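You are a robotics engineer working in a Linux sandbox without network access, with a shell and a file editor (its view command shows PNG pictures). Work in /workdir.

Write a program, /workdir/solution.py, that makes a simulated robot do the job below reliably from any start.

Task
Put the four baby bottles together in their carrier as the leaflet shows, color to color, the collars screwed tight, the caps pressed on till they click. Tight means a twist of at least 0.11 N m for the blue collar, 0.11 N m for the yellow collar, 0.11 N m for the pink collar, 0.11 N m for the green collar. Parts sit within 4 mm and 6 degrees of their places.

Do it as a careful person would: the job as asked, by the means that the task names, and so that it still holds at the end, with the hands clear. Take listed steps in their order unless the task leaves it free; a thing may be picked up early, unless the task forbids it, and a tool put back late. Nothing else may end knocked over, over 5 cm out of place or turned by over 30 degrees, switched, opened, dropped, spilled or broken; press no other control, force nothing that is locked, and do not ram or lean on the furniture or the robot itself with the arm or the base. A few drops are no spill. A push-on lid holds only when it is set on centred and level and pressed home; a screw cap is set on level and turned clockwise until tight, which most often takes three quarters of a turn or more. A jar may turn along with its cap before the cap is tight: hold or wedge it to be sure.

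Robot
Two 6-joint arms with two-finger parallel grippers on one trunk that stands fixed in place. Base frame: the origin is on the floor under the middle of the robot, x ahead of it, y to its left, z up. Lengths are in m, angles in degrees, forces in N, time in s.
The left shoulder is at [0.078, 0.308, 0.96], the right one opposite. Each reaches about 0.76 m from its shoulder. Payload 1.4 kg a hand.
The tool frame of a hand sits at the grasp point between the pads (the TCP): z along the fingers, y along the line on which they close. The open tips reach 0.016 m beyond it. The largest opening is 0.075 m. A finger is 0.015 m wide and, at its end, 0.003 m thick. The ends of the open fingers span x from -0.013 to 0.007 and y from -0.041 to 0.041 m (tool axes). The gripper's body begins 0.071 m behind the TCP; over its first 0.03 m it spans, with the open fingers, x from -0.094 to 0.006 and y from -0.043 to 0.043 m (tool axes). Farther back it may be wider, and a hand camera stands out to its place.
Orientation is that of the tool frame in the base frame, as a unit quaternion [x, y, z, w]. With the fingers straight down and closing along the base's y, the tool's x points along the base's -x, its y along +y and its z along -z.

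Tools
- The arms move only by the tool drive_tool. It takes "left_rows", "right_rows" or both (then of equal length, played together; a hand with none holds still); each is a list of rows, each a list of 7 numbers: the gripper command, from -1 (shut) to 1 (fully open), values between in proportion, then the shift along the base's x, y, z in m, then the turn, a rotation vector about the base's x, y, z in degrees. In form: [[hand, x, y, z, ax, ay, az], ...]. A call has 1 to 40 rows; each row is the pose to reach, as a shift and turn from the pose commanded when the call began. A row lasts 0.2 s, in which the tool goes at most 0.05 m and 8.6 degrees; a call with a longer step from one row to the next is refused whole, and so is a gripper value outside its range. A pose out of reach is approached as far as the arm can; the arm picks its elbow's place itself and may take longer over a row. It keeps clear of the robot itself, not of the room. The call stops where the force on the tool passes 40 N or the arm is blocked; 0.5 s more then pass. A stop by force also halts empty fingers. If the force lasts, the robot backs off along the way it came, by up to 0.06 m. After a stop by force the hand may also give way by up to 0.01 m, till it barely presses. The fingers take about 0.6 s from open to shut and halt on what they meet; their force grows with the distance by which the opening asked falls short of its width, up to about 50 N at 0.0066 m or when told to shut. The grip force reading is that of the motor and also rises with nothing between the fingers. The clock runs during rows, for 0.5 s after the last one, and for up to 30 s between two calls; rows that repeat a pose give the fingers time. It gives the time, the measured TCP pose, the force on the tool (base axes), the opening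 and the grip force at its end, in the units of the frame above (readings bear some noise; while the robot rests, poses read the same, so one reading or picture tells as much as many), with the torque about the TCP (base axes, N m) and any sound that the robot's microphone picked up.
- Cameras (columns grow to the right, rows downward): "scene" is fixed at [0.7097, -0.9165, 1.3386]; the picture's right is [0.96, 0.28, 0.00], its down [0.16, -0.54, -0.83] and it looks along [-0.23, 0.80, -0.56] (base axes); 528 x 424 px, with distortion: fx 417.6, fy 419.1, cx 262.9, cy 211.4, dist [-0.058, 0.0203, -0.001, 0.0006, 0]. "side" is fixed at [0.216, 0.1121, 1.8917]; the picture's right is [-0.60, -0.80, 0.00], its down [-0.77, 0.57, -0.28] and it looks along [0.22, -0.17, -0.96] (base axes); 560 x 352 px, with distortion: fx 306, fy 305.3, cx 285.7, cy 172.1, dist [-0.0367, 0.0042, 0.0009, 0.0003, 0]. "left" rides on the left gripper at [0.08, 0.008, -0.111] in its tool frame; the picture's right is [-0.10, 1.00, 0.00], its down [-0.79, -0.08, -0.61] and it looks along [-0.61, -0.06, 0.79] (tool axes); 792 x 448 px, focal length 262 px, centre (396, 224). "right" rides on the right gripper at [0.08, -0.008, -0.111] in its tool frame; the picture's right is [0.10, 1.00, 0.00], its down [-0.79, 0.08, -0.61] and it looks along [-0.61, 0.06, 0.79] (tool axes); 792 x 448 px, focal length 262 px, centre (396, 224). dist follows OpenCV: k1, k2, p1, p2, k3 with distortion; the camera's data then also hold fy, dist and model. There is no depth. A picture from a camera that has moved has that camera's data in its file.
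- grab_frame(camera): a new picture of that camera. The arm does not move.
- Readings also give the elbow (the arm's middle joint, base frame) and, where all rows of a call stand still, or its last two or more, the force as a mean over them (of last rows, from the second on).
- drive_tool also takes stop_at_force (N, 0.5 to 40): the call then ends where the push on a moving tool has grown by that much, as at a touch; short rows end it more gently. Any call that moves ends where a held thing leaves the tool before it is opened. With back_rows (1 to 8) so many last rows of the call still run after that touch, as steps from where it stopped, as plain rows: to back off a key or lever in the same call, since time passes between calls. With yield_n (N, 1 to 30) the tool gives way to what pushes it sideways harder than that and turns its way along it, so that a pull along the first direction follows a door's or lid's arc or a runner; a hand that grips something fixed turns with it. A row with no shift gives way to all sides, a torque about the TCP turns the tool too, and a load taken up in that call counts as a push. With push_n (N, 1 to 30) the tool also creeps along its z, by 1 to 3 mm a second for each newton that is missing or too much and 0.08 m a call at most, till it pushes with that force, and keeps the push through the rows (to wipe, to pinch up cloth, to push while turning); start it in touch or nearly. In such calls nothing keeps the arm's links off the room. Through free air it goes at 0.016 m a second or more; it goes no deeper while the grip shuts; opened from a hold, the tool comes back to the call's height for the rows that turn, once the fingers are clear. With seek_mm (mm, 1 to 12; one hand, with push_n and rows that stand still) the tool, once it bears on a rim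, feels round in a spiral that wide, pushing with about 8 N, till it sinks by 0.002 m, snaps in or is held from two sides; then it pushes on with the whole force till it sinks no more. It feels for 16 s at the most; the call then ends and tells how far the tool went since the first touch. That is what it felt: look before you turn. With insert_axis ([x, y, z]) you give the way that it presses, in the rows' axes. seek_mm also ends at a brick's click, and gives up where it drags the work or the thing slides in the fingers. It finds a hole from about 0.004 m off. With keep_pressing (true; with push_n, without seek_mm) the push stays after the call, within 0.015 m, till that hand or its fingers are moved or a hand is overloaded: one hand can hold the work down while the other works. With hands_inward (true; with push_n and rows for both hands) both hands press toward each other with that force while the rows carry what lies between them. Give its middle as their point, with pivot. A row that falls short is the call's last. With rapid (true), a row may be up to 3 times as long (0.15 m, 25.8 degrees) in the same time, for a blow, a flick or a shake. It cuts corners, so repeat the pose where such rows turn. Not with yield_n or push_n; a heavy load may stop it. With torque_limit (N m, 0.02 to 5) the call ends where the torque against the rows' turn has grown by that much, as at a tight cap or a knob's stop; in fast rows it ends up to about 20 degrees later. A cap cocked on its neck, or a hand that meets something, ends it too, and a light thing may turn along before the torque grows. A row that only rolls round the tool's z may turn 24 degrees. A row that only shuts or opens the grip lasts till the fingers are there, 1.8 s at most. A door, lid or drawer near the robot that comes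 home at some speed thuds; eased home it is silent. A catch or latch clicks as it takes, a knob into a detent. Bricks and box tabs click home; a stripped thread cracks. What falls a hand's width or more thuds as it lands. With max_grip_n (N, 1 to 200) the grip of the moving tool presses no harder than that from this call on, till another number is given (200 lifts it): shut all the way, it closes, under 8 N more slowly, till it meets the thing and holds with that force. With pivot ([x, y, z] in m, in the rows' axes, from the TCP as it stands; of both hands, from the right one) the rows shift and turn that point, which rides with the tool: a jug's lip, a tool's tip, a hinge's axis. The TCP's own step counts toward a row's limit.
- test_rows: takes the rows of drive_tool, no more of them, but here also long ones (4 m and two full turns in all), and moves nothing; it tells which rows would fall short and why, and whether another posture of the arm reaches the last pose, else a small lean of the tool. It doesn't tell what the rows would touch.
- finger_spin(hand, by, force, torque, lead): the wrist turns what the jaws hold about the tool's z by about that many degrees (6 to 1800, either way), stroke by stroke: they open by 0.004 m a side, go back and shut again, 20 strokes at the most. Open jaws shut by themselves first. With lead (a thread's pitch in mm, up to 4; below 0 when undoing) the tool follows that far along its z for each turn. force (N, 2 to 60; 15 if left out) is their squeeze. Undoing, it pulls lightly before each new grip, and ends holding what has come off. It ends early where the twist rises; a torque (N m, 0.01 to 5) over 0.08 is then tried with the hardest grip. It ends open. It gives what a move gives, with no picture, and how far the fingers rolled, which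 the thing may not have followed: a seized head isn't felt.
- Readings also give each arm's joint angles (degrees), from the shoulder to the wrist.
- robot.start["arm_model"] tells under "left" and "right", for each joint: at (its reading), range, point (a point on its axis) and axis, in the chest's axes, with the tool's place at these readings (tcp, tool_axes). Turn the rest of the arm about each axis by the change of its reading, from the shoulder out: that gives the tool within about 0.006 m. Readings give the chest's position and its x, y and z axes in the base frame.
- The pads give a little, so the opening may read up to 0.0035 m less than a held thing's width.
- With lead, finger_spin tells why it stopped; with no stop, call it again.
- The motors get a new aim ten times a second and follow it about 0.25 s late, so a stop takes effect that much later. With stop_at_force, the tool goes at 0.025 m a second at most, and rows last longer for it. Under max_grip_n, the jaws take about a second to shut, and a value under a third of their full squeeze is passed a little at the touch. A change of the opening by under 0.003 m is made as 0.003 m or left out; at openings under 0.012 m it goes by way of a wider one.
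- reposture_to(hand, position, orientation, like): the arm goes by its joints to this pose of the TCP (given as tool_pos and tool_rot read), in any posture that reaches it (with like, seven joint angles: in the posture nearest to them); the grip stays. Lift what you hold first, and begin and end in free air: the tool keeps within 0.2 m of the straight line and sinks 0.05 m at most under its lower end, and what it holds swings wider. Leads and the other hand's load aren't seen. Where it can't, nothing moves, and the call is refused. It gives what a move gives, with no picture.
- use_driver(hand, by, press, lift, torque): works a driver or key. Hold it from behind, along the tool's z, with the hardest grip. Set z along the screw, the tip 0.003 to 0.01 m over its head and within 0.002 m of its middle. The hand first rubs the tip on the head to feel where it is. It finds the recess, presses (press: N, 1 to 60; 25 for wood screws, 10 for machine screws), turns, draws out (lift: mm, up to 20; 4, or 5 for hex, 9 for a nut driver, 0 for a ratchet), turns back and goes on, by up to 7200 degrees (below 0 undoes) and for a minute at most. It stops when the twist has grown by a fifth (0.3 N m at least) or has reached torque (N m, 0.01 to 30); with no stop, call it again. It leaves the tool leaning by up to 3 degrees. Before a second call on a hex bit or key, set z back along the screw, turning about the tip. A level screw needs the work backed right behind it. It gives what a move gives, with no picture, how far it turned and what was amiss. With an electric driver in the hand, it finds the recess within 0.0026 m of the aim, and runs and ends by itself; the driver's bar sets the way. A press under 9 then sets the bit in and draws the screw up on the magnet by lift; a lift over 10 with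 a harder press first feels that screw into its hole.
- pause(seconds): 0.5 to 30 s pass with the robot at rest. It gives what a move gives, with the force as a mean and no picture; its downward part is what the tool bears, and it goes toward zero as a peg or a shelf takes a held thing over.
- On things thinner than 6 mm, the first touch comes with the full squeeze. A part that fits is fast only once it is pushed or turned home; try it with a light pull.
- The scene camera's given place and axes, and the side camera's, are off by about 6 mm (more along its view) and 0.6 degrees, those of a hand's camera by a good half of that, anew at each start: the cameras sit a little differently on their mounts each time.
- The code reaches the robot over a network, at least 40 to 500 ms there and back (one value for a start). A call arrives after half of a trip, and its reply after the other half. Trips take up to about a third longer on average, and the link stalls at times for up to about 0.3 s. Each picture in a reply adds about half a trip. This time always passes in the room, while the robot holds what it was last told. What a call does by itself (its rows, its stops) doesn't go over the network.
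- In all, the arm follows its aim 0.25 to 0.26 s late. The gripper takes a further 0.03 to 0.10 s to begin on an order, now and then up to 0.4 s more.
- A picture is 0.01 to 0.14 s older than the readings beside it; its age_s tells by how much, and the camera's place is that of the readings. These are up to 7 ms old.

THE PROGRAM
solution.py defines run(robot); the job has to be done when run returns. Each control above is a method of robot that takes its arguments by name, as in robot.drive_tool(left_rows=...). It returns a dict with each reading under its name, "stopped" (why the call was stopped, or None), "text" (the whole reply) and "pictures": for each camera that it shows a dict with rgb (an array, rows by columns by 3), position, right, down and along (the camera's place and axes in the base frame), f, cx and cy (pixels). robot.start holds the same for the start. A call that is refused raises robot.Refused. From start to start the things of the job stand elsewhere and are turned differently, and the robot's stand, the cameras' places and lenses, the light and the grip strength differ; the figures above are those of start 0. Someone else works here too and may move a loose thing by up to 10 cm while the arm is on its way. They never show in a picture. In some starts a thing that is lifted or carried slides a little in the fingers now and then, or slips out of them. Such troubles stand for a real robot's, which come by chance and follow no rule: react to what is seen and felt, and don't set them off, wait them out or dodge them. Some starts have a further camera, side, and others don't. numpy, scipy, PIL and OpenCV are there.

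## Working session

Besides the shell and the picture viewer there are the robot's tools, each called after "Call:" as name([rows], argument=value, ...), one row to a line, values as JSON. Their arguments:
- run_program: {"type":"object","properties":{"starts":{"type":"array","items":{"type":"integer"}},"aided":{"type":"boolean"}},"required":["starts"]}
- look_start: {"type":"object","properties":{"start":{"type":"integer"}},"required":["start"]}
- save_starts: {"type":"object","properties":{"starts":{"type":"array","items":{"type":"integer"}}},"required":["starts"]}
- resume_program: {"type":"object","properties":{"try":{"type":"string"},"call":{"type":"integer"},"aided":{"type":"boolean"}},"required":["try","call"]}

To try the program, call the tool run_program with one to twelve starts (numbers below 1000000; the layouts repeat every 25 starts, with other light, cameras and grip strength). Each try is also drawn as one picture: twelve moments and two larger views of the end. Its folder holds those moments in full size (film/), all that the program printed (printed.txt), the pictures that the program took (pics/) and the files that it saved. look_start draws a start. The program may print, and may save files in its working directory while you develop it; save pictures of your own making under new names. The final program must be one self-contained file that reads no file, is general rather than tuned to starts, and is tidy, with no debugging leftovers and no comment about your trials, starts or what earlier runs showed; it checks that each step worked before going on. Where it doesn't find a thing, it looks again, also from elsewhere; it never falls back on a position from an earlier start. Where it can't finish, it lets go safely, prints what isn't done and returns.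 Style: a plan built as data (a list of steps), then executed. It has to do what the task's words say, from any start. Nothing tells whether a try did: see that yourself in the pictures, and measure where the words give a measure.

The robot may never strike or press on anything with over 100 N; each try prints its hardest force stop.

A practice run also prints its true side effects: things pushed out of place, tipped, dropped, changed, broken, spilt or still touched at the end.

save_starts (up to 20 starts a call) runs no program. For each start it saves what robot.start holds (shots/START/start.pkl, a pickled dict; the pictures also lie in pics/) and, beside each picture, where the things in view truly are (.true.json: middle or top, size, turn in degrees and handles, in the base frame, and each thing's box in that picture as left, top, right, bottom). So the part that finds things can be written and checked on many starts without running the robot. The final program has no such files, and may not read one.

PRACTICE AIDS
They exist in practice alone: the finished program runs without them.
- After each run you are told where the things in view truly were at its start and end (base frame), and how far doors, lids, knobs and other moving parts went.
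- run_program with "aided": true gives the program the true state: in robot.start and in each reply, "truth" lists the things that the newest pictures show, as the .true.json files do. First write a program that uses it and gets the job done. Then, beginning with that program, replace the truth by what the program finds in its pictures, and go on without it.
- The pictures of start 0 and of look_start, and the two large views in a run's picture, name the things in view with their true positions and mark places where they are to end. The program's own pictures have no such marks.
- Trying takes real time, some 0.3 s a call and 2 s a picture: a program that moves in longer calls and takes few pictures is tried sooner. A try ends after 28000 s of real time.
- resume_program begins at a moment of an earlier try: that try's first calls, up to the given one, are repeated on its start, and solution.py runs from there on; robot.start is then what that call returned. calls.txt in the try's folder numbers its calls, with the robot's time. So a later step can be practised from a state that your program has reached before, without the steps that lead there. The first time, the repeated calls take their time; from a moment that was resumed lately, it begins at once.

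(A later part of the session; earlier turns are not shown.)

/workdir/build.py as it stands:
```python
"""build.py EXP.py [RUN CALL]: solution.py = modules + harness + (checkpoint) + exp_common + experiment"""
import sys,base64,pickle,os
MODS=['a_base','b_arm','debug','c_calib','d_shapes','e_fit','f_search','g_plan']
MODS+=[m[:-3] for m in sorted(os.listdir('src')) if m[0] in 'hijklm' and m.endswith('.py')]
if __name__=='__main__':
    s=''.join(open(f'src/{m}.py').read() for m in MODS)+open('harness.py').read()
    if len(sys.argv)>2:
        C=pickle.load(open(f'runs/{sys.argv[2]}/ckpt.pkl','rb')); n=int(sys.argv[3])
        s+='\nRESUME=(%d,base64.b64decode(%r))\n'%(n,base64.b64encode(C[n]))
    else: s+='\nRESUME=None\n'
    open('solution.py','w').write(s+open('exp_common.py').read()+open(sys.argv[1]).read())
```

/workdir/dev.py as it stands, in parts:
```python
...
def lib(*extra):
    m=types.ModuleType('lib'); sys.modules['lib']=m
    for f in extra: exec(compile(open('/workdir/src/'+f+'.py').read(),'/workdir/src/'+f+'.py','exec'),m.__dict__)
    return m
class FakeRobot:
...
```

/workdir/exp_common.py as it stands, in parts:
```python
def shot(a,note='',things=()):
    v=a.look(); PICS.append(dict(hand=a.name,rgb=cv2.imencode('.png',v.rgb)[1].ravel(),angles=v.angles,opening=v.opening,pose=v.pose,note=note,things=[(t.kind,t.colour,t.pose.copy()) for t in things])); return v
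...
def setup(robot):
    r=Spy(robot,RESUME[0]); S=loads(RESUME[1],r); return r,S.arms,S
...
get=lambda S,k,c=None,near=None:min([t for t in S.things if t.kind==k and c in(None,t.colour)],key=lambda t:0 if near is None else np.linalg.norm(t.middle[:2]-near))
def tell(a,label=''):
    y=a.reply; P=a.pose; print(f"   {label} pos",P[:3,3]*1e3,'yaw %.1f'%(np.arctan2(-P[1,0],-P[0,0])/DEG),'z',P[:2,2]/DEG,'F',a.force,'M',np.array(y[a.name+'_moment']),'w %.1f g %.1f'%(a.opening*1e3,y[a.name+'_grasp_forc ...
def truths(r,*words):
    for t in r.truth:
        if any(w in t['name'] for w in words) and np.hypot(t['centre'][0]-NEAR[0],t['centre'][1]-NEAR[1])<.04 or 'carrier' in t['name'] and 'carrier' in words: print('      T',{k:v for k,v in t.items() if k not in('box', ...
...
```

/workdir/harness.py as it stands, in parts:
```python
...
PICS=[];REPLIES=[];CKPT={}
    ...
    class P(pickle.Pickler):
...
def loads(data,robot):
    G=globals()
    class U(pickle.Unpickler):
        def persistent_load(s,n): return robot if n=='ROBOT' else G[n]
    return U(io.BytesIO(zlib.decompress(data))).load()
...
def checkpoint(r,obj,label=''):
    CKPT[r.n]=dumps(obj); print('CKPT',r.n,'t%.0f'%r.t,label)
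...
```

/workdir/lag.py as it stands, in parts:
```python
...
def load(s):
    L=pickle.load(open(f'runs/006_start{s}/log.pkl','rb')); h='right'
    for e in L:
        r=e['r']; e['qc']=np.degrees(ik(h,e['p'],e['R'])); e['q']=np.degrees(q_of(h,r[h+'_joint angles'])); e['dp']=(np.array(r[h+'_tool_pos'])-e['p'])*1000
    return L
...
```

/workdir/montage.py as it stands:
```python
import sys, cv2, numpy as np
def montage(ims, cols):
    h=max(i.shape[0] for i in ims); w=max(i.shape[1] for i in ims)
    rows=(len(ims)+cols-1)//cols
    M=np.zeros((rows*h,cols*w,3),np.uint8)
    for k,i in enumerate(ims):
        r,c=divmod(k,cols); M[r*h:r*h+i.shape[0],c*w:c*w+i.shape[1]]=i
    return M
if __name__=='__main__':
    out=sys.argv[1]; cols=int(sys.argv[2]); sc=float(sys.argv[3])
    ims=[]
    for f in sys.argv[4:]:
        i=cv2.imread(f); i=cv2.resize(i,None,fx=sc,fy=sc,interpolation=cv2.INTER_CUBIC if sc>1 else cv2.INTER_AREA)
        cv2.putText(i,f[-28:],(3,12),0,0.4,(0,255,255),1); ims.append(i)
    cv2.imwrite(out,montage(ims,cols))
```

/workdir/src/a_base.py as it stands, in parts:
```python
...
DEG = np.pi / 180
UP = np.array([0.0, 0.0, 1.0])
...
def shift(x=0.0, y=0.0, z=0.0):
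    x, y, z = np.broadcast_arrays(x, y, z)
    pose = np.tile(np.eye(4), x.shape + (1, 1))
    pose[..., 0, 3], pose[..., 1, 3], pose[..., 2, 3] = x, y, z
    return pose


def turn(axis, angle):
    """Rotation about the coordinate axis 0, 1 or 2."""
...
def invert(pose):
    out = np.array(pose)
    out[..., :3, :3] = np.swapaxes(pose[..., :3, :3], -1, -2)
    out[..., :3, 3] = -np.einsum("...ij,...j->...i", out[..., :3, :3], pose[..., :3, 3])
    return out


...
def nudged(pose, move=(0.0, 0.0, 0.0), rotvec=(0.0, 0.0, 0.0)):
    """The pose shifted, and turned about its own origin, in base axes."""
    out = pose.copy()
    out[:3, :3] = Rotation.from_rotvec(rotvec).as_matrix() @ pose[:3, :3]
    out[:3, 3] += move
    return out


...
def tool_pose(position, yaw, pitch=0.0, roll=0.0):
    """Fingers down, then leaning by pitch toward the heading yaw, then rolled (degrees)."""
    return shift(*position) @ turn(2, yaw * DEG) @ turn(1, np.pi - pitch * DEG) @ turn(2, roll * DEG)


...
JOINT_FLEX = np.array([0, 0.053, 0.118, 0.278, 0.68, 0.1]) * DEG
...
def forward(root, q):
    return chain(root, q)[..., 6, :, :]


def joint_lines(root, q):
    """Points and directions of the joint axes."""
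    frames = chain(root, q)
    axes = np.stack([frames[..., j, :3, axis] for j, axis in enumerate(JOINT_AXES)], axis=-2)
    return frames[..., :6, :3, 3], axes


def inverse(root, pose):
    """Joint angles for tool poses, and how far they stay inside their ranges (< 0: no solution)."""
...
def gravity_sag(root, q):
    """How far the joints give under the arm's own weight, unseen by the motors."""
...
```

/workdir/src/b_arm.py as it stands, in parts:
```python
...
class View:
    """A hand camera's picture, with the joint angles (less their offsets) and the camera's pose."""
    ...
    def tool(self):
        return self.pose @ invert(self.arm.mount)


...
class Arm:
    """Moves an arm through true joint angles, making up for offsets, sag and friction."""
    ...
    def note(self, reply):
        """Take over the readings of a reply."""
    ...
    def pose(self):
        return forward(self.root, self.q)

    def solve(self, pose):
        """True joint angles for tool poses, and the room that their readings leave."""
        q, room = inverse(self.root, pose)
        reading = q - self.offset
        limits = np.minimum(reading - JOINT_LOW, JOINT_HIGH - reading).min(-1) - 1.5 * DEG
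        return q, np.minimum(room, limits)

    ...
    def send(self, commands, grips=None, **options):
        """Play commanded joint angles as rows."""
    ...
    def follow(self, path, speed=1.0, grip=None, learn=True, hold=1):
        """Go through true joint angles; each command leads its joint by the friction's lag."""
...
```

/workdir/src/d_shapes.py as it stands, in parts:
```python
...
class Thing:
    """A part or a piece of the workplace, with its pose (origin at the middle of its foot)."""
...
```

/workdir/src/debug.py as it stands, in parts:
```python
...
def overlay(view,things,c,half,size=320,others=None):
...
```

```bash
cd /workdir && cat runs/015_start111/printed.txt | cut -c1-200 | head -34; cat > pics.py <<'EOF'
"""pics.py RUN OUT half size idx... : zoomed overlay of logged shots around their things"""
from dev import *
from build import MODS
from montage import montage
import cv2
L=lib(*MODS); P,R=pickle.load(open(f'runs/{sys.argv[1]}/log.pkl','rb')); A=[L.Arm(FakeRobot(0),n) for n in('left','right')]
half,size=float(sys.argv[3]),int(sys.argv[4]); idx=[int(x) for x in sys.argv[5:]] or range(len(P)); ims=[]
for i in idx:
    e=P[i]; a=A[e['hand']=='right']; v=L.View(a,cv2.imdecode(e['rgb'],1),261.6,np.array([395.5,223.5]),e['angles'],e['opening'],e['pose'])
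    T=[L.Thing(*x) for x in e['things']]; c=e.get('focus',None)
    if c is None: c=T[0].middle if T else v.tool[:3,3]
    im=L.overlay(v,T,c,half,size) if half>0 else cv2.resize(v.rgb[...,::-1],(size,size*448//792)); cv2.putText(im,f"{i} {e['note']}",(3,14),0,.45,(0,255,255),1); ims.append(im)
cv2.imwrite(sys.argv[2],montage(ims,max(1,1600//size)))
EOF
OMP_NUM_THREADS=1 python pics.py 015_start111 tmp/a.png .06 400 0 2 3 4 5 6 8 12
```

```text
plan blue collar 0.0s cost 0.00 w49 lean 0 lanes 0.056 0.064 q [-13.85  61.38  60.13  58.46  -0.05  -8.1 ] [42.91 42.87 68.16 69.44 -0.14  2.42]
  fit hover blue collar s0.66 n212 p0.92 d[-0.02  1.85 -0.17] sd[0.21 0.1  0.44] true [ 505. -412.  758.] tilt 0 yaw 91.0 me-true [0.01 1.63 1.41] mytilt 1.0
   miss [-2.76  0.39 -1.76]
   fingers 48.0 force 15.4 F [-4.1 -0.2 -0.3]
   opening 48.0
  fit lifted blue collar s0.61 n180 p0.68 d[2.02 0.09 0.01] sd[0.25 0.09 0.39] true [ 504. -410.  816.] tilt 1 yaw 91.0 me-true [0.23 1.84 0.54] mytilt 1.6
    hold change [-1.78  0.28 -0.01] axis [ 1.37 -0.08  0.02]
  fit hover blue collar s0.62 n176 p0.70 d[ 0.46  0.37 -1.07] sd[0.18 0.19 0.4 ] true [365. -25. 931.] tilt 2 yaw 137.0 me-true [-1.54  2.06 -3.59] mytilt 0.4
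    hold change [-0.55 -0.01  1.05] axis [0.43 0.06 0.01]
  fit base blue bottle s0.61 n123 p0.97 d[-1.71  1.83  0.02] sd[0.18 0.18 0.48] true [364. -22. 809.] tilt 0 yaw -18.0 me-true [-1.92  0.97  0.69] mytilt 0.6
  fit base beige nipple s0.37 n117 p0.27 d[-1.15  1.16 -0.05] sd[0.21 0.22 0.47] true [365. -22. 891.] tilt 0 yaw 44.0 me-true [-3.15  0.8   0.77] mytilt 0.6
CKPT 77 t128 hover
  fit entry blue collar s0.59 n174 p0.67 d[ 0.03 -0.   -0.04] sd[0.2  0.2  0.41] true [362. -22. 909.] tilt 1 yaw 137.0 me-true [-0.93  2.81 -2.7 ] mytilt 1.1
    hold change [-0.04 -0.02  0.04] axis [-0.1  -0.05 -0.  ]
  fit base blue bottle s0.63 n125 p0.96 d[0.23 0.68 0.17] sd[0.17 0.16 0.46] true [364. -22. 809.] tilt 0 yaw -18.0 me-true [-1.57  1.68  0.86] mytilt 0.5
  fit base beige nipple s0.42 n119 p0.06 d[-0.47 -0.07  0.38] sd[0.22 0.19 0.44] true [365. -22. 891.] tilt 0 yaw 44.0 me-true [-3.58  0.74  1.15] mytilt 0.5
   entry pos [360.08 -20.31 914.75] yaw 40.6 z [-0.48 -0.73] F [1.8 0.9 0.6] M [0.   0.04 0.04] w 48.0 g 15.1 lag [ 0.25 -0.57 -0.06 -0.1   0.44  0.63]
[361.22 -20.9  877.39]
   h0.01 pos [360.71 -19.69 888.6 ] yaw 40.0 z [-0.94 -1.46] F [-1.6 -0.1  0.8] M [-0.01  0.02  0.01] w 48.0 g 15.4 lag [ 0.11  0.99 -0.15 -0.03  0.21  0.17]
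      T {'name': 'blue baby bottle', 'centre': [0.364, -0.022, 0.809], 'yaw': -18.0, 'tilt': 0, 'foot_top_z': [0.75, 0.868]}
      T {'name': 'bottle nipple', 'centre': [0.365, -0.022, 0.891], 'yaw': 44.0, 'tilt': 1, 'foot_top_z': [0.87, 0.912]}
      T {'name': 'blue collar', 'centre': [0.362, -0.02, 0.883], 'yaw': 136.0, 'tilt': 2, 'foot_top_z': [0.872, 0.893]}
   h0.003 pos [363.33 -20.46 884.75] yaw 40.0 z [-0.59 -1.42] F [0.9 1.1 0.9] M [-0.09  0.09 -0.02] w 48.0 g 14.8 lag [-0.07  1.01  0.58 -0.48  0.01 -0.4 ]
      T {'name': 'blue baby bottle', 'centre': [0.364, -0.022, 0.809], 'yaw': -18.0, 'tilt': 0, 'foot_top_z': [0.75, 0.868]}
      T {'name': 'bottle nipple', 'centre': [0.365, -0.022, 0.891], 'yaw': 44.0, 'tilt': 0, 'foot_top_z': [0.87, 0.912]}
      T {'name': 'blue collar', 'centre': [0.365, -0.021, 0.879], 'yaw': 137.0, 'tilt': 2, 'foot_top_z': [0.869, 0.89]}
   h-0.002 pos [361.54 -20.86 878.9 ] yaw 40.2 z [-0.87 -1.7 ] F [3.  4.  5.1] M [ 0.04 -0.04 -0.06] w 48.0 g 15.1 lag [ 0.1   0.98  0.36 -0.63  0.01 -0.33]
      T {'name': 'blue baby bottle', 'centre': [0.362, -0.023, 0.809], 'yaw': -19.0, 'tilt': 1, 'foot_top_z': [0.75, 0.869]}
      T {'name': 'bottle nipple', 'centre': [0.364, -0.021, 0.891], 'yaw': 43.0, 'tilt': 1, 'foot_top_z': [0.87, 0.913]}
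      T {'name': 'blue collar', 'centre': [0.363, -0.022, 0.873], 'yaw': 136.0, 'tilt': 1, 'foot_top_z': [0.863, 0.883]}
   h-0.007 pos [361.68 -21.65 878.33] yaw 40.3 z [-0.95 -1.76] F [4.4 2.9 7.5] M [ 0.08 -0.06 -0.01] w 48.0 g 15.9 lag [-0.1   1.13  1.09 -1.61  0.01 -0.14]
      T {'name': 'blue baby bottle', 'centre': [0.362, -0.023, 0.809], 'yaw': -19.0, 'tilt': 1, 'foot_top_z': [0.75, 0.868]}
      T {'name': 'bottle nipple', 'centre': [0.363, -0.021, 0.891], 'yaw': 43.0, 'tilt': 1, 'foot_top_z': [0.87, 0.912]}
      T {'name': 'blue collar', 'centre': [0.363, -0.022, 0.873], 'yaw': 137.0, 'tilt': 1, 'foot_top_z': [0.863, 0.883]}
```

View /workdir/tmp/a.png

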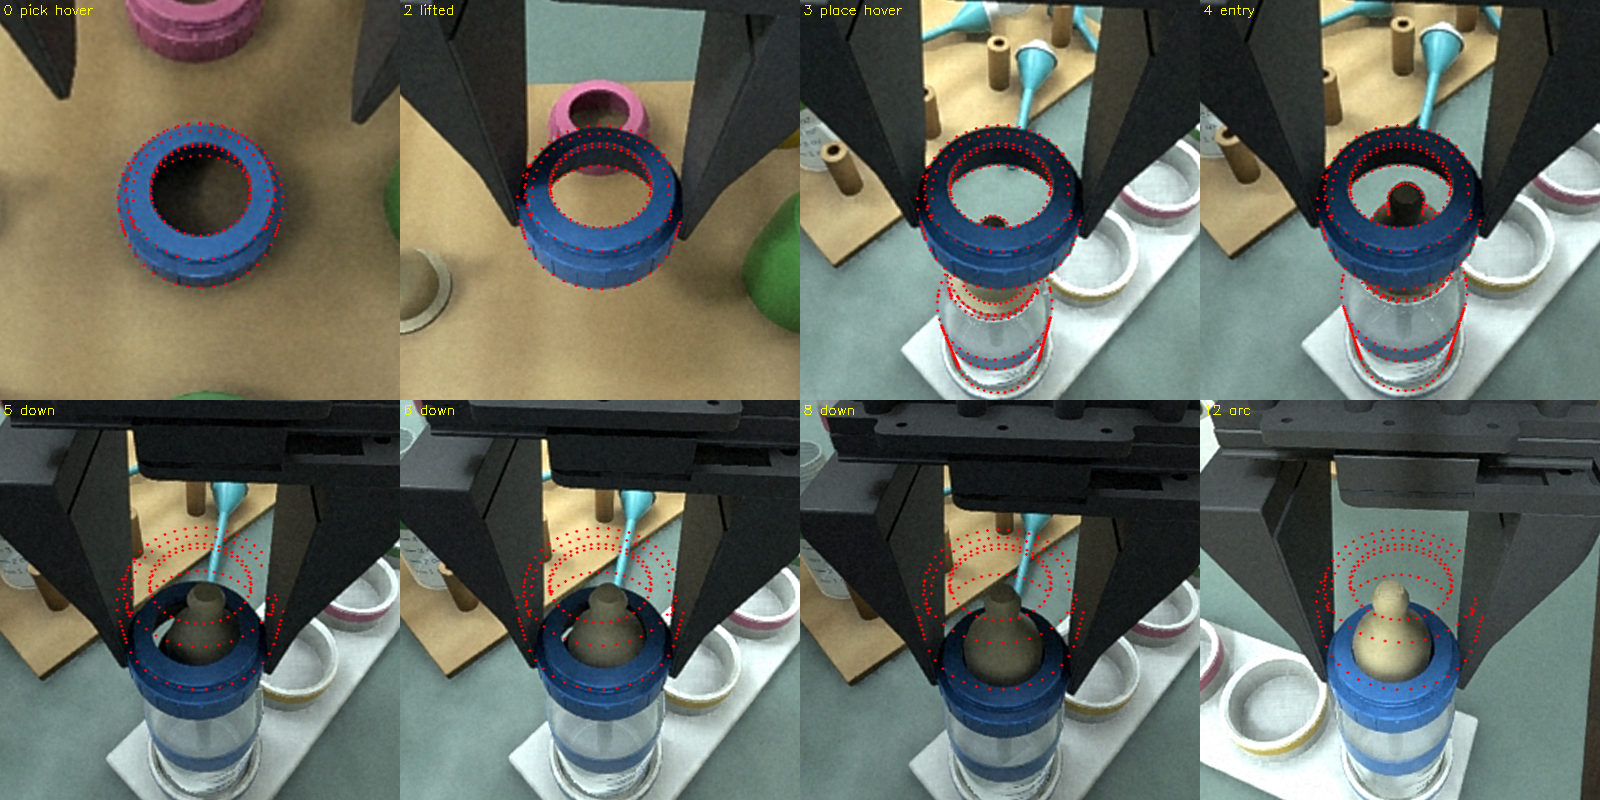

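```bash
cd /workdir
cat > t26.py <<'EOF'
from dev import *
from build import MODS
L=lib(*MODS); DEG=L.DEG
rows={0:[],1:[]}
for runs in (['014_start111','015_start111'],):
    A=[L.Arm(FakeRobot(11),n) for n in('left','right')]
    R=sum([pickle.load(open(f'runs/{p}/log.pkl','rb'))[1] for p in runs],[])
    C=None
    for n,name,k,o in R:
        for i,a in enumerate(A):
            if a.name+'_rows' in k:
                r=k[a.name+'_rows'][-1]; P=L.forward(a.nominal_root,a.command); a.command=L.inverse(a.nominal_root,L.nudged(P,r[1:4],np.array(r[4:])*DEG))[0]
                a.note(o); p,ax=L.joint_lines(a.nominal_root,a.reading); t=L.forward(a.nominal_root,a.reading)[:3,3]
                J=np.c_[np.cross(ax,t-p),ax]; F=np.r_[o.get(a.name+'_mean force',o[a.name+'_ft_force']),o[a.name+'_moment']]
                rows[i].append(np.r_[a.command-a.reading,J@F,a.reading])
for i in(0,1):
    X=np.array(rows[i])[1:]; print(len(X))
    for j in range(6):
        M=np.c_[X[:,j],np.ones(len(X))]; c=np.linalg.lstsq(M,-X[:,6+j],rcond=None)[0]; print(j,'K %.1f Nm/rad  bias %.2f deg resid %.3f Nm  spread %.2f'%(c[0],-c[1]/c[0]/DEG,(M@c+X[:,6+j]).std(),X[:,6+j].std()))
EOF
OMP_NUM_THREADS=1 python t26.py
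```

```text
30
0 K 32.5 Nm/rad  bias 0.49 deg resid 0.373 Nm  spread 0.43
1 K 26.5 Nm/rad  bias -0.19 deg resid 0.511 Nm  spread 0.59
2 K 27.6 Nm/rad  bias 0.00 deg resid 0.731 Nm  spread 0.78
3 K -19.5 Nm/rad  bias -0.12 deg resid 0.522 Nm  spread 0.55
4 K 0.3 Nm/rad  bias -3.52 deg resid 0.143 Nm  spread 0.14
5 K 4.5 Nm/rad  bias 0.30 deg resid 0.098 Nm  spread 0.10
29
0 K -0.1 Nm/rad  bias -30.64 deg resid 0.212 Nm  spread 0.21
1 K -0.7 Nm/rad  bias 6.36 deg resid 1.002 Nm  spread 1.07
2 K 0.6 Nm/rad  bias 18.61 deg resid 1.319 Nm  spread 1.43
3 K -1.0 Nm/rad  bias -19.28 deg resid 0.932 Nm  spread 0.99
4 K 1.5 Nm/rad  bias 0.08 deg resid 0.084 Nm  spread 0.09
5 K -0.0 Nm/rad  bias -76.64 deg resid 0.065 Nm  spread 0.07
```

```bash
cd /workdir && cat >> harness.py <<'EOF'
SENT=[]
def _send(s,*a,_f=Arm.send,**k):
    o=_f(s,*a,**k); y=s.reply; SENT.append((s.name,s.command.copy(),s.reading.copy(),np.r_[y.get(s.name+'_mean force',s.force),y[s.name+'_moment']],s.lag.copy(),o,list(k))); return o
Arm.send=_send
def flush():
    pickle.dump((PICS,REPLIES),open('log.pkl','wb')); pickle.dump(CKPT,open('ckpt.pkl','wb')); pickle.dump(SENT,open('sent.pkl','wb'))
EOF
cat > exp3.py <<'EOF'
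exec_=0
def arc(a,centre,angle,dz=0,speed=.8,start=None,**k):
    P=a.pose if start is None else start; n=int(abs(angle)/4)+1; C=shift(*centre)
    path=[a.solve(shift(0,0,dz*t)@C@turn(2,angle*DEG*t)@invert(C)@P)[0] for t in np.arange(1,n+1)/n]
    return a.follow(path,speed,learn=False,**k)
def run(robot):
    r,A,S=setup(robot); Lf,a=A; th=a.load
    try:
        def see(l): tell(a,l); shot(a,l); truths(r,'collar','blue baby','carrier')
        a.note(r.drive_tool(right_rows=[[-1,0,0,0,0,0,0]]*8,push_n=20,max_grip_n=30)); see('push')
        for k in range(4):
            a.note(r.drive_tool(right_rows=[[-1,0,0,0,0,0,-7*(i+1)] for i in range(4)],push_n=20)); see('turn')
    finally: flush()
EOF
OMP_NUM_THREADS=1 python build.py exp3.py 015_start111 87
```

```text
(no output)
```

Call:
resume_program(try="015_start111", call=87, aided=true)

```text
start 111: the program ran to its end; ended at 152 s after 10 calls; force stops 0; side effects: bottle blue collar is still touched; picture: runs/016_start111/film.png
truly, at the start (base frame, m): bottle carrier middle [0.486, -0.023, 0.758], turned 0.0 degrees; blue baby bottle middle [0.354, 0.284, 0.808], turned 31.0 degrees; vent tube middle [0.385, 0.093, 0.756], turned -130.0 degrees; bottle nipple middle [0.31, -0.321, 0.77], turned -2.0 degrees; yellow baby bottle middle [0.609, 0.206, 0.808], turned 81.0 degrees; vent tube middle [0.519, 0.095, 0.757], turned 120.0 degrees; bottle nipple middle [0.435, -0.341, 0.77], turned 167.0 degrees; pink baby bottle middle [0.477, 0.303, 0.808], turned -9.0 degrees; vent tube middle [0.524, 0.21, 0.761], turned 63.0 degrees; bottle nipple middle [0.503, -0.33, 0.77], turned 91.0 degrees; green baby bottle middle [0.38, 0.187, 0.808], turned -39.0 degrees; vent tube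 middle [0.615, 0.111, 0.758], turned 161.0 degrees; bottle nipple middle [0.602, -0.203, 0.761], turned 87.0 degrees; blue collar middle [0.505, -0.412, 0.758], turned 91.0 degrees; blue bottle cap middle [0.426, -0.495, 0.774], turned 91.0 degrees; yellow collar middle [0.345, -0.415, 0.758], turned 91.0 degrees
truly, at the end (base frame, m): bottle carrier middle [0.486, -0.023, 0.758], turned 0.0 degrees; blue baby bottle middle [0.363, -0.021, 0.809], turned -19.0 degrees; vent tube middle [0.363, -0.021, 0.825], turned 117.0 degrees; bottle nipple middle [0.363, -0.019, 0.891], turned 42.0 degrees; yellow baby bottle middle [0.609, 0.206, 0.808], turned 81.0 degrees; vent tube middle [0.518, 0.097, 0.757], turned 119.0 degrees; bottle nipple middle [0.435, -0.341, 0.77], turned 167.0 degrees; pink baby bottle middle [0.477, 0.303, 0.808], turned -9.0 degrees; vent tube middle [0.524, 0.21, 0.761], turned 63.0 degrees; bottle nipple middle [0.503, -0.33, 0.77], turned 91.0 degrees; green baby bottle middle [0.38, 0.187, 0.808], turned -39.0 degrees; vent tube middle [0.615, 0.111, 0.758], turned 161.0 degrees; bottle nipple middle [0.602, -0.203, 0.761], turned 87.0 degrees; blue collar middle [0.363, -0.02, 0.872], turned 24.0 degrees; blue bottle cap middle [0.426, -0.495, 0.774], turned 91.0 degrees; yellow collar middle [0.345, -0.415, 0.758], turned 91.0 degrees
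0.19]
      T {'name': 'bottle carrier', 'centre': [0.486, -0.023, 0.758], 'yaw': 0.0, 'tilt': 0, 'foot_top_z': [0.74, 0.776]}
      T {'name': 'blue baby bottle', 'centre': [0.362, -0.024, 0.809], 'yaw': -19.0, 'tilt': 0, 'foot_top_z': [0.75, 0.868]}
      T {'name': 'blue collar', 'centre': [0.361, -0.024, 0.873], 'yaw': 136.0, 'tilt': 1, 'foot_top_z': [0.863, 0.882]}
   turn pos [361.38 -24.11 874.82] yaw 12.8 z [-0.26 -0.28] F [-0.4 -0.7 16.7] M [-0.25  0.06  0.09] w 47.7 g 26.7 lag [  2.72   4.61  -5.34   2.84   0.61 -24.62]
      T {'name': 'bottle carrier', 'centre': [0.486, -0.023, 0.758], 'yaw': 0.0, 'tilt': 0, 'foot_top_z': [0.74, 0.776]}
      T {'name': 'blue baby bottle', 'centre': [0.362, -0.024, 0.809], 'yaw': -19.0, 'tilt': 0, 'foot_top_z': [0.75, 0.868]}
      T {'name': 'blue collar', 'centre': [0.362, -0.024, 0.872], 'yaw': 109.0, 'tilt': 0, 'foot_top_z': [0.863, 0.882]}
   turn pos [360.72 -22.53 873.81] yaw -15.0 z [-0.1   0.48] F [ 1.1 -1.2 20.2] M [-0.39  0.18  0.1 ] w 47.7 g 26.6 lag [  4.81   8.35 -11.87   6.23   1.11 -50.32]
      T {'name': 'bottle carrier', 'centre': [0.486, -0.023, 0.758], 'yaw': 0.0, 'tilt': 0, 'foot_top_z': [0.74, 0.776]}
      T {'name': 'blue baby bottle', 'centre': [0.362, -0.023, 0.809], 'yaw': -19.0, 'tilt': 0, 'foot_top_z': [0.75, 0.868]}
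      T {'name': 'blue collar', 'centre': [0.362, -0.023, 0.872], 'yaw': 81.0, 'tilt': 0, 'foot_top_z': [0.863, 0.882]}
   turn pos [360.23 -21.04 873.34] yaw -43.1 z [-0.16  1.29] F [ 1.1 -2.4 22.3] M [-0.39  0.2   0.08] w 47.7 g 26.5 lag [  6.05  13.04 -19.75   9.92   1.81 -77.28]
      T {'name': 'bottle carrier', 'centre': [0.486, -0.023, 0.758], 'yaw': 0.0, 'tilt': 0, 'foot_top_z': [0.74, 0.776]}
      T {'name': 'blue baby bottle', 'centre': [0.362, -0.022, 0.809], 'yaw': -19.0, 'tilt': 0, 'foot_top_z': [0.749, 0.868]}
      T {'name': 'blue collar', 'centre': [0.362, -0.022, 0.872], 'yaw': 52.0, 'tilt': 0, 'foot_top_z': [0.862, 0.882]}
   turn pos [361.29 -19.09 873.09] yaw -71.2 z [-0.    2.41] F [-0.3 -4.5 22.8] M [-0.33  0.29  0.09] w 47.7 g 26.3 lag [   6.04   17.78  -27.43   13.66    2.61 -105.4 ]
      T {'name': 'bottle carrier', 'centre': [0.486, -0.023, 0.758], 'yaw': 0.0, 'tilt': 0, 'foot_top_z': [0.74, 0.776]}
      T {'name': 'blue baby bottle', 'centre': [0.363, -0.021, 0.809], 'yaw': -19.0, 'tilt': 1, 'foot_top_z': [0.749, 0.868]}
      T {'name': 'blue collar', 'centre': [0.363, -0.02, 0.872], 'yaw': 24.0, 'tilt': 1, 'foot_top_z': [0.862, 0.882]}
```

```bash
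cd /workdir && cat > exp4.py <<'EOF'
def run(robot):
    r,A,S=setup(robot); Lf,a=A; r.n=97
    try:
        def see(l):
            y=a.reply; shot(a,l); T={t['name']:t for t in r.truth}; c=T['blue collar']; b=T['blue baby bottle']
            print(r.n,l,'z %.1f'%(a.pose[2,3]*1e3),'yaw %.1f'%(np.arctan2(-a.pose[1,0],-a.pose[0,0])/DEG),'F',a.force,'M',y['right_moment'],'col',c['yaw'],c['foot_top_z'],'bot',b['yaw'])
        D=lambda rows,**k:a.note(r.drive_tool(right_rows=rows,**k))
        D([[.6,0,0,0,0,0,0]]); see('open')
        D([[.6,0,0,0,0,0,20*(i+1)] for i in range(8)]); see('back')
        D([[-1,0,0,0,0,0,0]]); see('shut')
        D([[-1,0,0,0,0,0,0]]*8,push_n=20); see('push')
        for k in range(8):
            D([[-1,0,0,0,0,0,-7*(i+1)] for i in range(3)],push_n=20); see('turn')
    finally: flush()
EOF
OMP_NUM_THREADS=1 python build.py exp4.py 015_start111 87
```

```text
(no output)
```

Call:
resume_program(try="016_start111", call=97, aided=true)

```text
start 111: the program ran to its end; ended at 174 s after 24 calls; force stops 1, the hardest at 40 N; side effects: bottle blue is still touched; bottle nipple0 is still touched; picture: runs/017_start111/film.png
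truly, at the start (base frame, m): bottle carrier middle [0.486, -0.023, 0.758], turned 0.0 degrees; blue baby bottle middle [0.354, 0.284, 0.808], turned 31.0 degrees; vent tube middle [0.385, 0.093, 0.756], turned -130.0 degrees; bottle nipple middle [0.31, -0.321, 0.77], turned -2.0 degrees; yellow baby bottle middle [0.609, 0.206, 0.808], turned 81.0 degrees; vent tube middle [0.519, 0.095, 0.757], turned 120.0 degrees; bottle nipple middle [0.435, -0.341, 0.77], turned 167.0 degrees; pink baby bottle middle [0.477, 0.303, 0.808], turned -9.0 degrees; vent tube middle [0.524, 0.21, 0.761], turned 63.0 degrees; bottle nipple middle [0.503, -0.33, 0.77], turned 91.0 degrees; green baby bottle middle [0.38, 0.187, 0.808], turned -39.0 degrees; vent tube middle [0.615, 0.111, 0.758], turned 161.0 degrees; bottle nipple middle [0.602, -0.203, 0.761], turned 87.0 degrees; blue collar middle [0.505, -0.412, 0.758], turned 91.0 degrees; blue bottle cap middle [0.426, -0.495, 0.774], turned 91.0 degrees; yellow collar middle [0.345, -0.415, 0.758], turned 91.0 degrees
truly, at the end (base frame, m): bottle carrier middle [0.486, -0.023, 0.758], turned 0.0 degrees; blue baby bottle middle [0.366, -0.02, 0.81], turned 179.0 degrees; vent tube middle [0.366, -0.019, 0.827], turned -45.0 degrees; bottle nipple middle [0.373, -0.017, 0.893], turned -120.0 degrees; yellow baby bottle middle [0.609, 0.206, 0.808], turned 81.0 degrees; vent tube middle [0.518, 0.097, 0.757], turned 119.0 degrees; bottle nipple middle [0.435, -0.341, 0.77], turned 167.0 degrees; pink baby bottle middle [0.477, 0.303, 0.808], turned -9.0 degrees; vent tube middle [0.524, 0.21, 0.761], turned 63.0 degrees; bottle nipple middle [0.503, -0.33, 0.77], turned 91.0 degrees; green baby bottle middle [0.38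, 0.187, 0.808], turned -39.0 degrees; vent tube middle [0.615, 0.111, 0.758], turned 161.0 degrees; bottle nipple middle [0.602, -0.203, 0.761], turned 87.0 degrees; blue collar middle [0.37, -0.018, 0.873], turned -137.0 degrees; blue bottle cap middle [0.426, -0.495, 0.774], turned 91.0 degrees; yellow collar middle [0.345, -0.415, 0.758], turned 91.0 degrees
   # 98 t152 stops so far: 1, the hardest at 40 N | stopped in row 1 (right hand): the force on the tool passed its limit at 40 N (the readings are from after the stop); the commanded pose is now the measured one
99 open z 845.8 yaw -71.3 F [-0.9 -0.4  0.3] M [0.03, -0.06, -0.02] col 24.0 [0.862, 0.882] bot -19.0
   # 100 t155 stops so far: 1, the hardest at 40 N
101 back z 845.0 yaw 88.4 F [3.8 5.1 3.5] M [0.04, 0.06, -0.05] col 26.0 [0.862, 0.881] bot -17.0
   # 102 t157 stops so far: 1, the hardest at 40 N
103 shut z 846.2 yaw 88.9 F [2.  2.  1.4] M [-0.02, 0.12, -0.02] col 28.0 [0.862, 0.883] bot -15.0
   # 104 t160 stops so far: 1, the hardest at 40 N
105 push z 844.5 yaw 88.9 F [ 2.1  3.3 15.4] M [-0.07, 0.42, -0.05] col 28.0 [0.862, 0.883] bot -15.0
   # 106 t162 stops so far: 1, the hardest at 40 N
107 turn z 843.4 yaw 70.0 F [-2.8 -2.1 14.9] M [-0.02, 0.34, 0.17] col 10.0 [0.861, 0.885] bot -34.0
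   # 108 t163 stops so far: 1, the hardest at 40 N
109 turn z 843.1 yaw 48.8 F [-3.7 -3.1 17.9] M [0.0, 0.29, 0.21] col -11.0 [0.861, 0.884] bot -55.0
   # 110 t165 stops so far: 1, the hardest at 40 N
111 turn z 842.8 yaw 27.4 F [ 1.4  0.7 19.9] M [0.0, 0.25, 0.16] col -32.0 [0.861, 0.884] bot -76.0
   # 112 t167 stops so far: 1, the hardest at 40 N
113 turn z 842.6 yaw 6.6 F [ 4.2 -1.3 21.1] M [0.01, 0.27, 0.24] col -53.0 [0.862, 0.884] bot -97.0
   # 114 t169 stops so far: 1, the hardest at 40 N
115 turn z 842.7 yaw -14.2 F [ 3.3 -3.1 22.4] M [-0.03, 0.1, 0.2] col -74.0 [0.861, 0.884] bot -118.0
   # 116 t170 stops so far: 1, the hardest at 40 N
117 turn z 842.8 yaw -35.3 F [ 2.  -4.6 22.9] M [-0.16, 0.08, 0.29] col -95.0 [0.861, 0.884] bot -139.0
   # 118 t172 stops so far: 1, the hardest at 40 N
119 turn z 843.1 yaw -56.1 F [-0.6 -5.5 24.3] M [-0.23, 0.05, 0.34] col -116.0 [0.861, 0.884] bot -160.0
   # 120 t174 stops so far: 1, the hardest at 40 N
121 turn z 843.4 yaw -76.7 F [-1.2 -5.9 24.3] M [-0.33, 0.02, 0.37] col -136.0 [0.861, 0.885] bot 180.0
```

```bash
cd /workdir
cat > t26.py <<'EOF'
from dev import *
from build import MODS
L=lib(*MODS); DEG=L.DEG; exec(open('harness.py').read(),L.__dict__)
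S=L.loads(pickle.load(open('runs/015_start111/ckpt.pkl','rb'))[95],None); A=S.arms
rows={0:[],1:[]}
R=sum([pickle.load(open(f'runs/{p}/log.pkl','rb'))[1] for p in ['014_start111','015_start111']],[])
for n,name,k,o in R[::-1]:
    for i,a in enumerate(A):
        if a.name+'_rows' in k:
            a.note(o); p,ax=L.joint_lines(a.nominal_root,a.reading); t=L.forward(a.nominal_root,a.reading)[:3,3]
            J=np.c_[np.cross(ax,t-p),ax]; F=np.r_[o.get(a.name+'_mean force',o[a.name+'_ft_force']),o[a.name+'_moment']]
            rows[i].append(np.r_[a.command-a.reading,J@F,a.reading,n])
            r=np.array(k[a.name+'_rows'][-1]); P=L.forward(a.nominal_root,a.command); a.command=L.inverse(a.nominal_root,L.nudged(P,-r[1:4],-r[4:]*DEG))[0]
for i in(0,1):
    X=np.array(rows[i])[:-1]; print(len(X))
    for j in range(6):
        M=np.c_[X[:,j],np.ones(len(X))]; c=np.linalg.lstsq(M,-X[:,6+j],rcond=None)[0]; print(j,'K %.1f Nm/rad  bias %.2f deg resid %.3f Nm  spread %.2f'%(c[0],-c[1]/c[0]/DEG,(M@c+X[:,6+j]).std(),X[:,6+j].std()))
print(np.c_[X[:14,:6]/DEG,X[:14,6:12]])
EOF
OMP_NUM_THREADS=1 python t26.py
```

```text
30
0 K 49.8 Nm/rad  bias 0.11 deg resid 0.359 Nm  spread 0.43
1 K 26.3 Nm/rad  bias -0.16 deg resid 0.517 Nm  spread 0.59
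2 K 68.6 Nm/rad  bias 0.06 deg resid 0.591 Nm  spread 0.78
3 K -26.4 Nm/rad  bias -0.14 deg resid 0.503 Nm  spread 0.55
4 K 3.4 Nm/rad  bias -0.37 deg resid 0.141 Nm  spread 0.14
5 K 6.1 Nm/rad  bias 0.10 deg resid 0.096 Nm  spread 0.10
29
0 K 8.2 Nm/rad  bias -0.16 deg resid 0.211 Nm  spread 0.21
1 K 2.2 Nm/rad  bias -6.69 deg resid 1.066 Nm  spread 1.07
2 K 93.5 Nm/rad  bias -0.02 deg resid 1.027 Nm  spread 1.43
3 K -62.3 Nm/rad  bias -0.32 deg resid 0.774 Nm  spread 0.99
4 K 6.3 Nm/rad  bias -0.07 deg resid 0.078 Nm  spread 0.09
5 K -2.7 Nm/rad  bias -0.46 deg resid 0.063 Nm  spread 0.07
[[ 0.44 -0.83  0.42 -0.94 -0.58  0.88 -0.58 -0.75 -1.56 -0.98  0.17  0.16]
 [ 0.01 -0.99  0.6  -0.98 -0.69  0.66 -0.25 -0.69 -1.53 -1.03  0.06  0.18]
 [-0.16 -0.73  0.22 -0.65 -0.81  0.58 -0.36 -0.88 -1.78 -1.22  0.13  0.16]
 [-0.24 -0.84  0.3  -0.78 -0.78  0.51 -0.02 -1.05 -1.66 -1.02 -0.03  0.1 ]
 [-0.1   1.13  1.09 -1.61  0.01 -0.14 -0.4  -3.46 -3.04 -1.02  0.09 -0.01]
 [ 0.1   0.98  0.36 -0.63  0.01 -0.33  0.28 -2.46 -2.43 -1.02 -0.17  0.12]
 [-0.07  1.01  0.58 -0.48  0.01 -0.4   0.05 -0.33 -0.43 -0.17 -0.03  0.03]
 [ 0.11  0.99 -0.15 -0.03  0.21  0.17  0.44 -0.21  0.17  0.35 -0.18  0.03]
 [ 0.25 -0.46 -0.13 -0.13  0.22  0.67 -0.21 -0.29 -0.55 -0.41  0.06 -0.06]
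 [ 0.33  0.76 -0.66  0.34  0.05  0.65 -0.03  0.89  1.77  1.48  0.   -0.08]
 [ 0.12 -1.92  0.81 -0.51  0.29 -0.28  0.15  0.61  0.49  0.15 -0.12  0.04]
 [ 0.17  0.57 -0.24  0.01 -0.29 -0.08 -0.18  0.74  1.49  1.23  0.08 -0.  ]
 [ 0.22  0.88 -0.68 -0.25 -0.29  0.07  0.31  0.75  1.6   1.34 -0.07  0.07]
 [ 0.06  1.32 -0.35  0.2  -0.26  0.19 -0.   -0.55  0.06  0.42  0.04 -0.  ]]
```

```bash
cd /workdir && cat > exp5.py <<'EOF'
K=np.array([80,80,80,10,10,10.])
def thrust(a,q,F):
    p,ax=joint_lines(a.root,q); t=forward(a.root,q)[...,:3,3]
    return (np.cross(ax,t[...,None,:]-p)@-UP)*np.asarray(F)[...,None]
def play(a,poses,F,lead=True,grips=None):
    q=a.solve(np.array(poses))[0]; tau=thrust(a,q,np.broadcast_to(F,len(q)))
    st=np.clip(np.diff(q,axis=0,prepend=q[:1])/(.08*DEG),-1,1); st[0]=st[min(1,len(st)-1)]; st[-1]=st[max(-2,-len(st))]
    c=q-a.offset-gravity_sag(a.root,q)+a.lag[:,0]+st*a.lag[:,1]*lead+tau*(1/K+JOINT_FLEX)
    a.send(c,grips); y=a.reply; d=(a.command-a.reading-a.lag[:,0])*K
    p,ax=joint_lines(a.root,a.q); J=np.c_[np.cross(ax,a.pose[:3,3]-p),ax]; a.est=-np.linalg.solve(J,d-st[-1]*a.lag[:,1]*K)
def run(robot):
    r,A,S=setup(robot); Lf,a=A; th=a.load
    try:
        def see(l):
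            y=a.reply; shot(a,l); T={t['name']:t for t in r.truth}; c=T['blue collar']; b=T['blue baby bottle']
            print(r.n,l,a.pose[:3,3]*1e3,'yaw %.1f'%(np.arctan2(-a.pose[1,0],-a.pose[0,0])/DEG),'F',a.force,'M',y['right_moment'],'est',a.est,'col',c['yaw'],c['foot_top_z'][0],c['tilt'],'bot',b['yaw'],'rel',(b['yaw']-c['yaw']+156)%360)
        P=a.pose; c=(P@a.hold)[:3,3]; P0=tool_pose(P[:3,3],40); a.send([a.command]*2,-1,max_grip_n=30)
        at=lambda ang,dz=0:shift(0,0,dz)@shift(*c)@turn(2,ang*DEG)@shift(*-c)@P0
        for F in(0,10,20): play(a,[at(0)]*4,[F-3,F,F,F] if F else 0); see(f'F{F}')
        ang=0;tot=0
        for stroke in range(3):
            while ang>-100:
                play(a,[at(ang-k*7,-(tot+k*7)/360*.003) for k in(1,2,3,4,4)],20); ang-=28; tot+=28; see('turn')
            dz=-tot/360*.003; play(a,[at(ang,dz)]*4,[13,6,0,0]); see('eased'); play(a,[at(ang,dz)],0,grips=.6); checkpoint(r,S,'open')
            if tot>300: break
            play(a,[at(x,dz) for x in list(np.arange(ang+8,84,8))+[84,84]],0); ang=84; play(a,[at(ang,dz)],0,grips=-1); see('regrip'); play(a,[at(ang,dz)]*4,[7,14,20,20])
    finally: flush()
EOF
OMP_NUM_THREADS=1 python build.py exp5.py 015_start111 87
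```

```text
(no output)
```

Call:
resume_program(try="015_start111", call=87, aided=true)

```text
start 111: the program ran to its end; ended at 188 s after 40 calls; force stops 0; side effects: none; picture: runs/018_start111/film.png
truly, at the start (base frame, m): bottle carrier middle [0.486, -0.023, 0.758], turned 0.0 degrees; blue baby bottle middle [0.354, 0.284, 0.808], turned 31.0 degrees; vent tube middle [0.385, 0.093, 0.756], turned -130.0 degrees; bottle nipple middle [0.31, -0.321, 0.77], turned -2.0 degrees; yellow baby bottle middle [0.609, 0.206, 0.808], turned 81.0 degrees; vent tube middle [0.519, 0.095, 0.757], turned 120.0 degrees; bottle nipple middle [0.435, -0.341, 0.77], turned 167.0 degrees; pink baby bottle middle [0.477, 0.303, 0.808], turned -9.0 degrees; vent tube middle [0.524, 0.21, 0.761], turned 63.0 degrees; bottle nipple middle [0.503, -0.33, 0.77], turned 91.0 degrees; green baby bottle middle [0.38, 0.187, 0.808], turned -39.0 degrees; vent tube middle [0.615, 0.111, 0.758], turned 161.0 degrees; bottle nipple middle [0.602, -0.203, 0.761], turned 87.0 degrees; blue collar middle [0.505, -0.412, 0.758], turned 91.0 degrees; blue bottle cap middle [0.426, -0.495, 0.774], turned 91.0 degrees; yellow collar middle [0.345, -0.415, 0.758], turned 91.0 degrees
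truly, at the end (base frame, m): bottle carrier middle [0.486, -0.023, 0.758], turned 0.0 degrees; blue baby bottle middle [0.363, -0.022, 0.809], turned -21.0 degrees; vent tube middle [0.362, -0.022, 0.825], turned 115.0 degrees; bottle nipple middle [0.363, -0.022, 0.891], turned 40.0 degrees; yellow baby bottle middle [0.609, 0.206, 0.808], turned 81.0 degrees; vent tube middle [0.518, 0.097, 0.757], turned 119.0 degrees; bottle nipple middle [0.435, -0.341, 0.77], turned 167.0 degrees; pink baby bottle middle [0.477, 0.303, 0.808], turned -9.0 degrees; vent tube middle [0.524, 0.21, 0.761], turned 63.0 degrees; bottle nipple middle [0.503, -0.33, 0.77], turned 91.0 degrees; green baby bottle middle [0.38, 0.187, 0.808], turned -39.0 degrees; vent tube middle [0.615, 0.111, 0.758], turned 161.0 degrees; bottle nipple middle [0.602, -0.203, 0.761], turned 87.0 degrees; blue collar middle [0.363, -0.022, 0.87], turned -170.0 degrees; blue bottle cap middle [0.426, -0.495, 0.774], turned 91.0 degrees; yellow collar middle [0.345, -0.415, 0.758], turned 91.0 degrees
3] col 136.0 0.863 0 bot -19.0 rel 1.0
94 F20 [359.86 -20.84 874.8 ] yaw 40.1 F [ 1.6  1.2 18.1] M [-0.13, 0.06, 0.06] est [-0.16  0.46 20.5  -0.08 -0.08 -0.01] col 136.0 0.863 0 bot -19.0 rel 1.0
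96 turn [360.23 -21.79 875.16] yaw 12.1 F [-1.2 -1.  15.4] M [-0.02, 0.08, 0.09] est [-9.57 -7.88 17.54  1.91 -2.31 -0.22] col 108.0 0.863 0 bot -19.0 rel 29.0
98 turn [360.07 -20.62 874.78] yaw -15.8 F [ 1.9  2.3 16.6] M [0.04, 0.1, 0.07] est [-4.45 -3.14 19.6   0.78 -1.12 -0.18] col 80.0 0.862 0 bot -19.0 rel 57.0
100 turn [360.44 -20.71 874.35] yaw -43.6 F [ 2.2  1.3 16.2] M [0.04, 0.01, 0.03] est [-0.65  0.17 21.01 -0.05 -0.23 -0.  ] col 52.0 0.862 0 bot -20.0 rel 84.0
102 turn [359.04 -20.52 874.05] yaw -71.8 F [ 2.   2.6 16.7] M [-0.14, 0.07, 0.06] est [-5.38 -3.12 19.85  0.82 -1.32 -0.26] col 24.0 0.862 0 bot -20.0 rel 112.0
104 eased [361.69 -19.14 879.12] yaw -72.0 F [-3.6 -2.8 -3.4] M [-0.01, -0.08, 0.0] est [-2.12 -0.88  0.79  0.07 -0.51 -0.12] col 24.0 0.864 0 bot -20.0 rel 112.0
CKPT 105 t159 open
109 regrip [363.62 -19.14 885.67] yaw 123.7 F [-2.5 -2.4  1.5] M [0.01, 0.0, -0.03] est [-1.43 -2.02  2.64  0.55 -0.23  0.06] col 25.0 0.862 1 bot -19.0 rel 112.0
112 turn [361.62 -19.24 879.47] yaw 96.3 F [-0.7 -0.7 21.8] M [-0.13, 0.02, 0.05] est [ 2.5   3.51 23.95 -0.77  0.66 -0.13] col -2.0 0.862 0 bot -19.0 rel 139.0
114 turn [361.66 -19.26 879.17] yaw 68.2 F [-2.4 -1.6 21.7] M [-0.15, 0.06, 0.02] est [ 0.36  1.27 22.92 -0.26  0.06 -0.02] col -30.0 0.861 0 bot -20.0 rel 166.0
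116 turn [362.44 -20.   879.36] yaw 40.4 F [ 1.4  1.2 21.8] M [-0.19, 0.09, 0.01] est [ 2.13  2.01 23.68 -0.48  0.43  0.03] col -58.0 0.861 0 bot -20.0 rel 194.0
118 turn [362.84 -20.28 879.97] yaw 12.1 F [ 1.3  1.1 18.6] M [-0.12, 0.07, 0.06] est [-3.06 -2.61 22.06  0.56 -0.83 -0.08] col -86.0 0.861 0 bot -20.0 rel 222.0
120 turn [362.52 -21.05 879.27] yaw -15.7 F [ 1.8  0.5 18.7] M [-0.1, 0.09, 0.04] est [-2.55 -2.01 22.67  0.35 -0.72 -0.08] col -114.0 0.861 0 bot -20.0 rel 250.0
122 turn [361.44 -21.41 879.29] yaw -43.8 F [ 1.5  0.7 19.1] M [-0.04, 0.12, 0.06] est [-4.22 -2.79 22.66  0.51 -1.08 -0.19] col -142.0 0.861 0 bot -21.0 rel 277.0
124 turn [360.71 -21.23 878.89] yaw -71.7 F [ 1.4  0.2 19.5] M [-0.1, 0.02, 0.04] est [-1.9  -0.76 23.95 -0.06 -0.41 -0.06] col -170.0 0.86 0 bot -21.0 rel 305.0
126 eased [361.02 -19.35 882.18] yaw -71.9 F [2.1 0.  4. ] M [-0.12, 0.01, -0.01] est [-5.89 -4.25  1.56  0.81 -1.41 -0.3 ] col -170.0 0.861 0 bot -21.0 rel 305.0
CKPT 127 t188 open
```

```bash
cd /workdir && python - <<'EOF'
s=open('exp5.py').read()
s=s[:s.index("        P=a.pose; c=")].replace(",'est',a.est","").replace("'bot',b['yaw']","'bot',b['yaw'],b['foot_top_z'][0]").replace("c['foot_top_z'][0]","c['foot_top_z']")+'''        P=a.pose; c=np.array([.362,-.021,0]); P0=tool_pose((.362,-.021,.8765),40)
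        at=lambda ang,dz=0:shift(0,0,dz)@shift(*c)@turn(2,ang*DEG)@shift(*-c)@P0
        ang=-112; dz=0
        play(a,[at(x,dz) for x in list(np.arange(ang+8,84,8))+[84,84]],0); ang=84; see('back'); play(a,[at(ang,dz)],0,grips=-1); see('regrip'); play(a,[at(ang,dz)]*4,[7,14,20,20])
        while ang>-100:
            play(a,[at(ang-k*7) for k in(1,2,2)],20); ang-=14; see('turn')
        play(a,[at(ang,-.002)]*4,[13,6,0,0]); see('eased'); play(a,[at(ang,-.002)],0,grips=.6); see('open'); checkpoint(r,S,'open')
    finally: flush()
'''
open('exp6.py','w').write(s)
EOF
OMP_NUM_THREADS=1 python build.py exp6.py 018_start111 127
```

```text
(no output)
```

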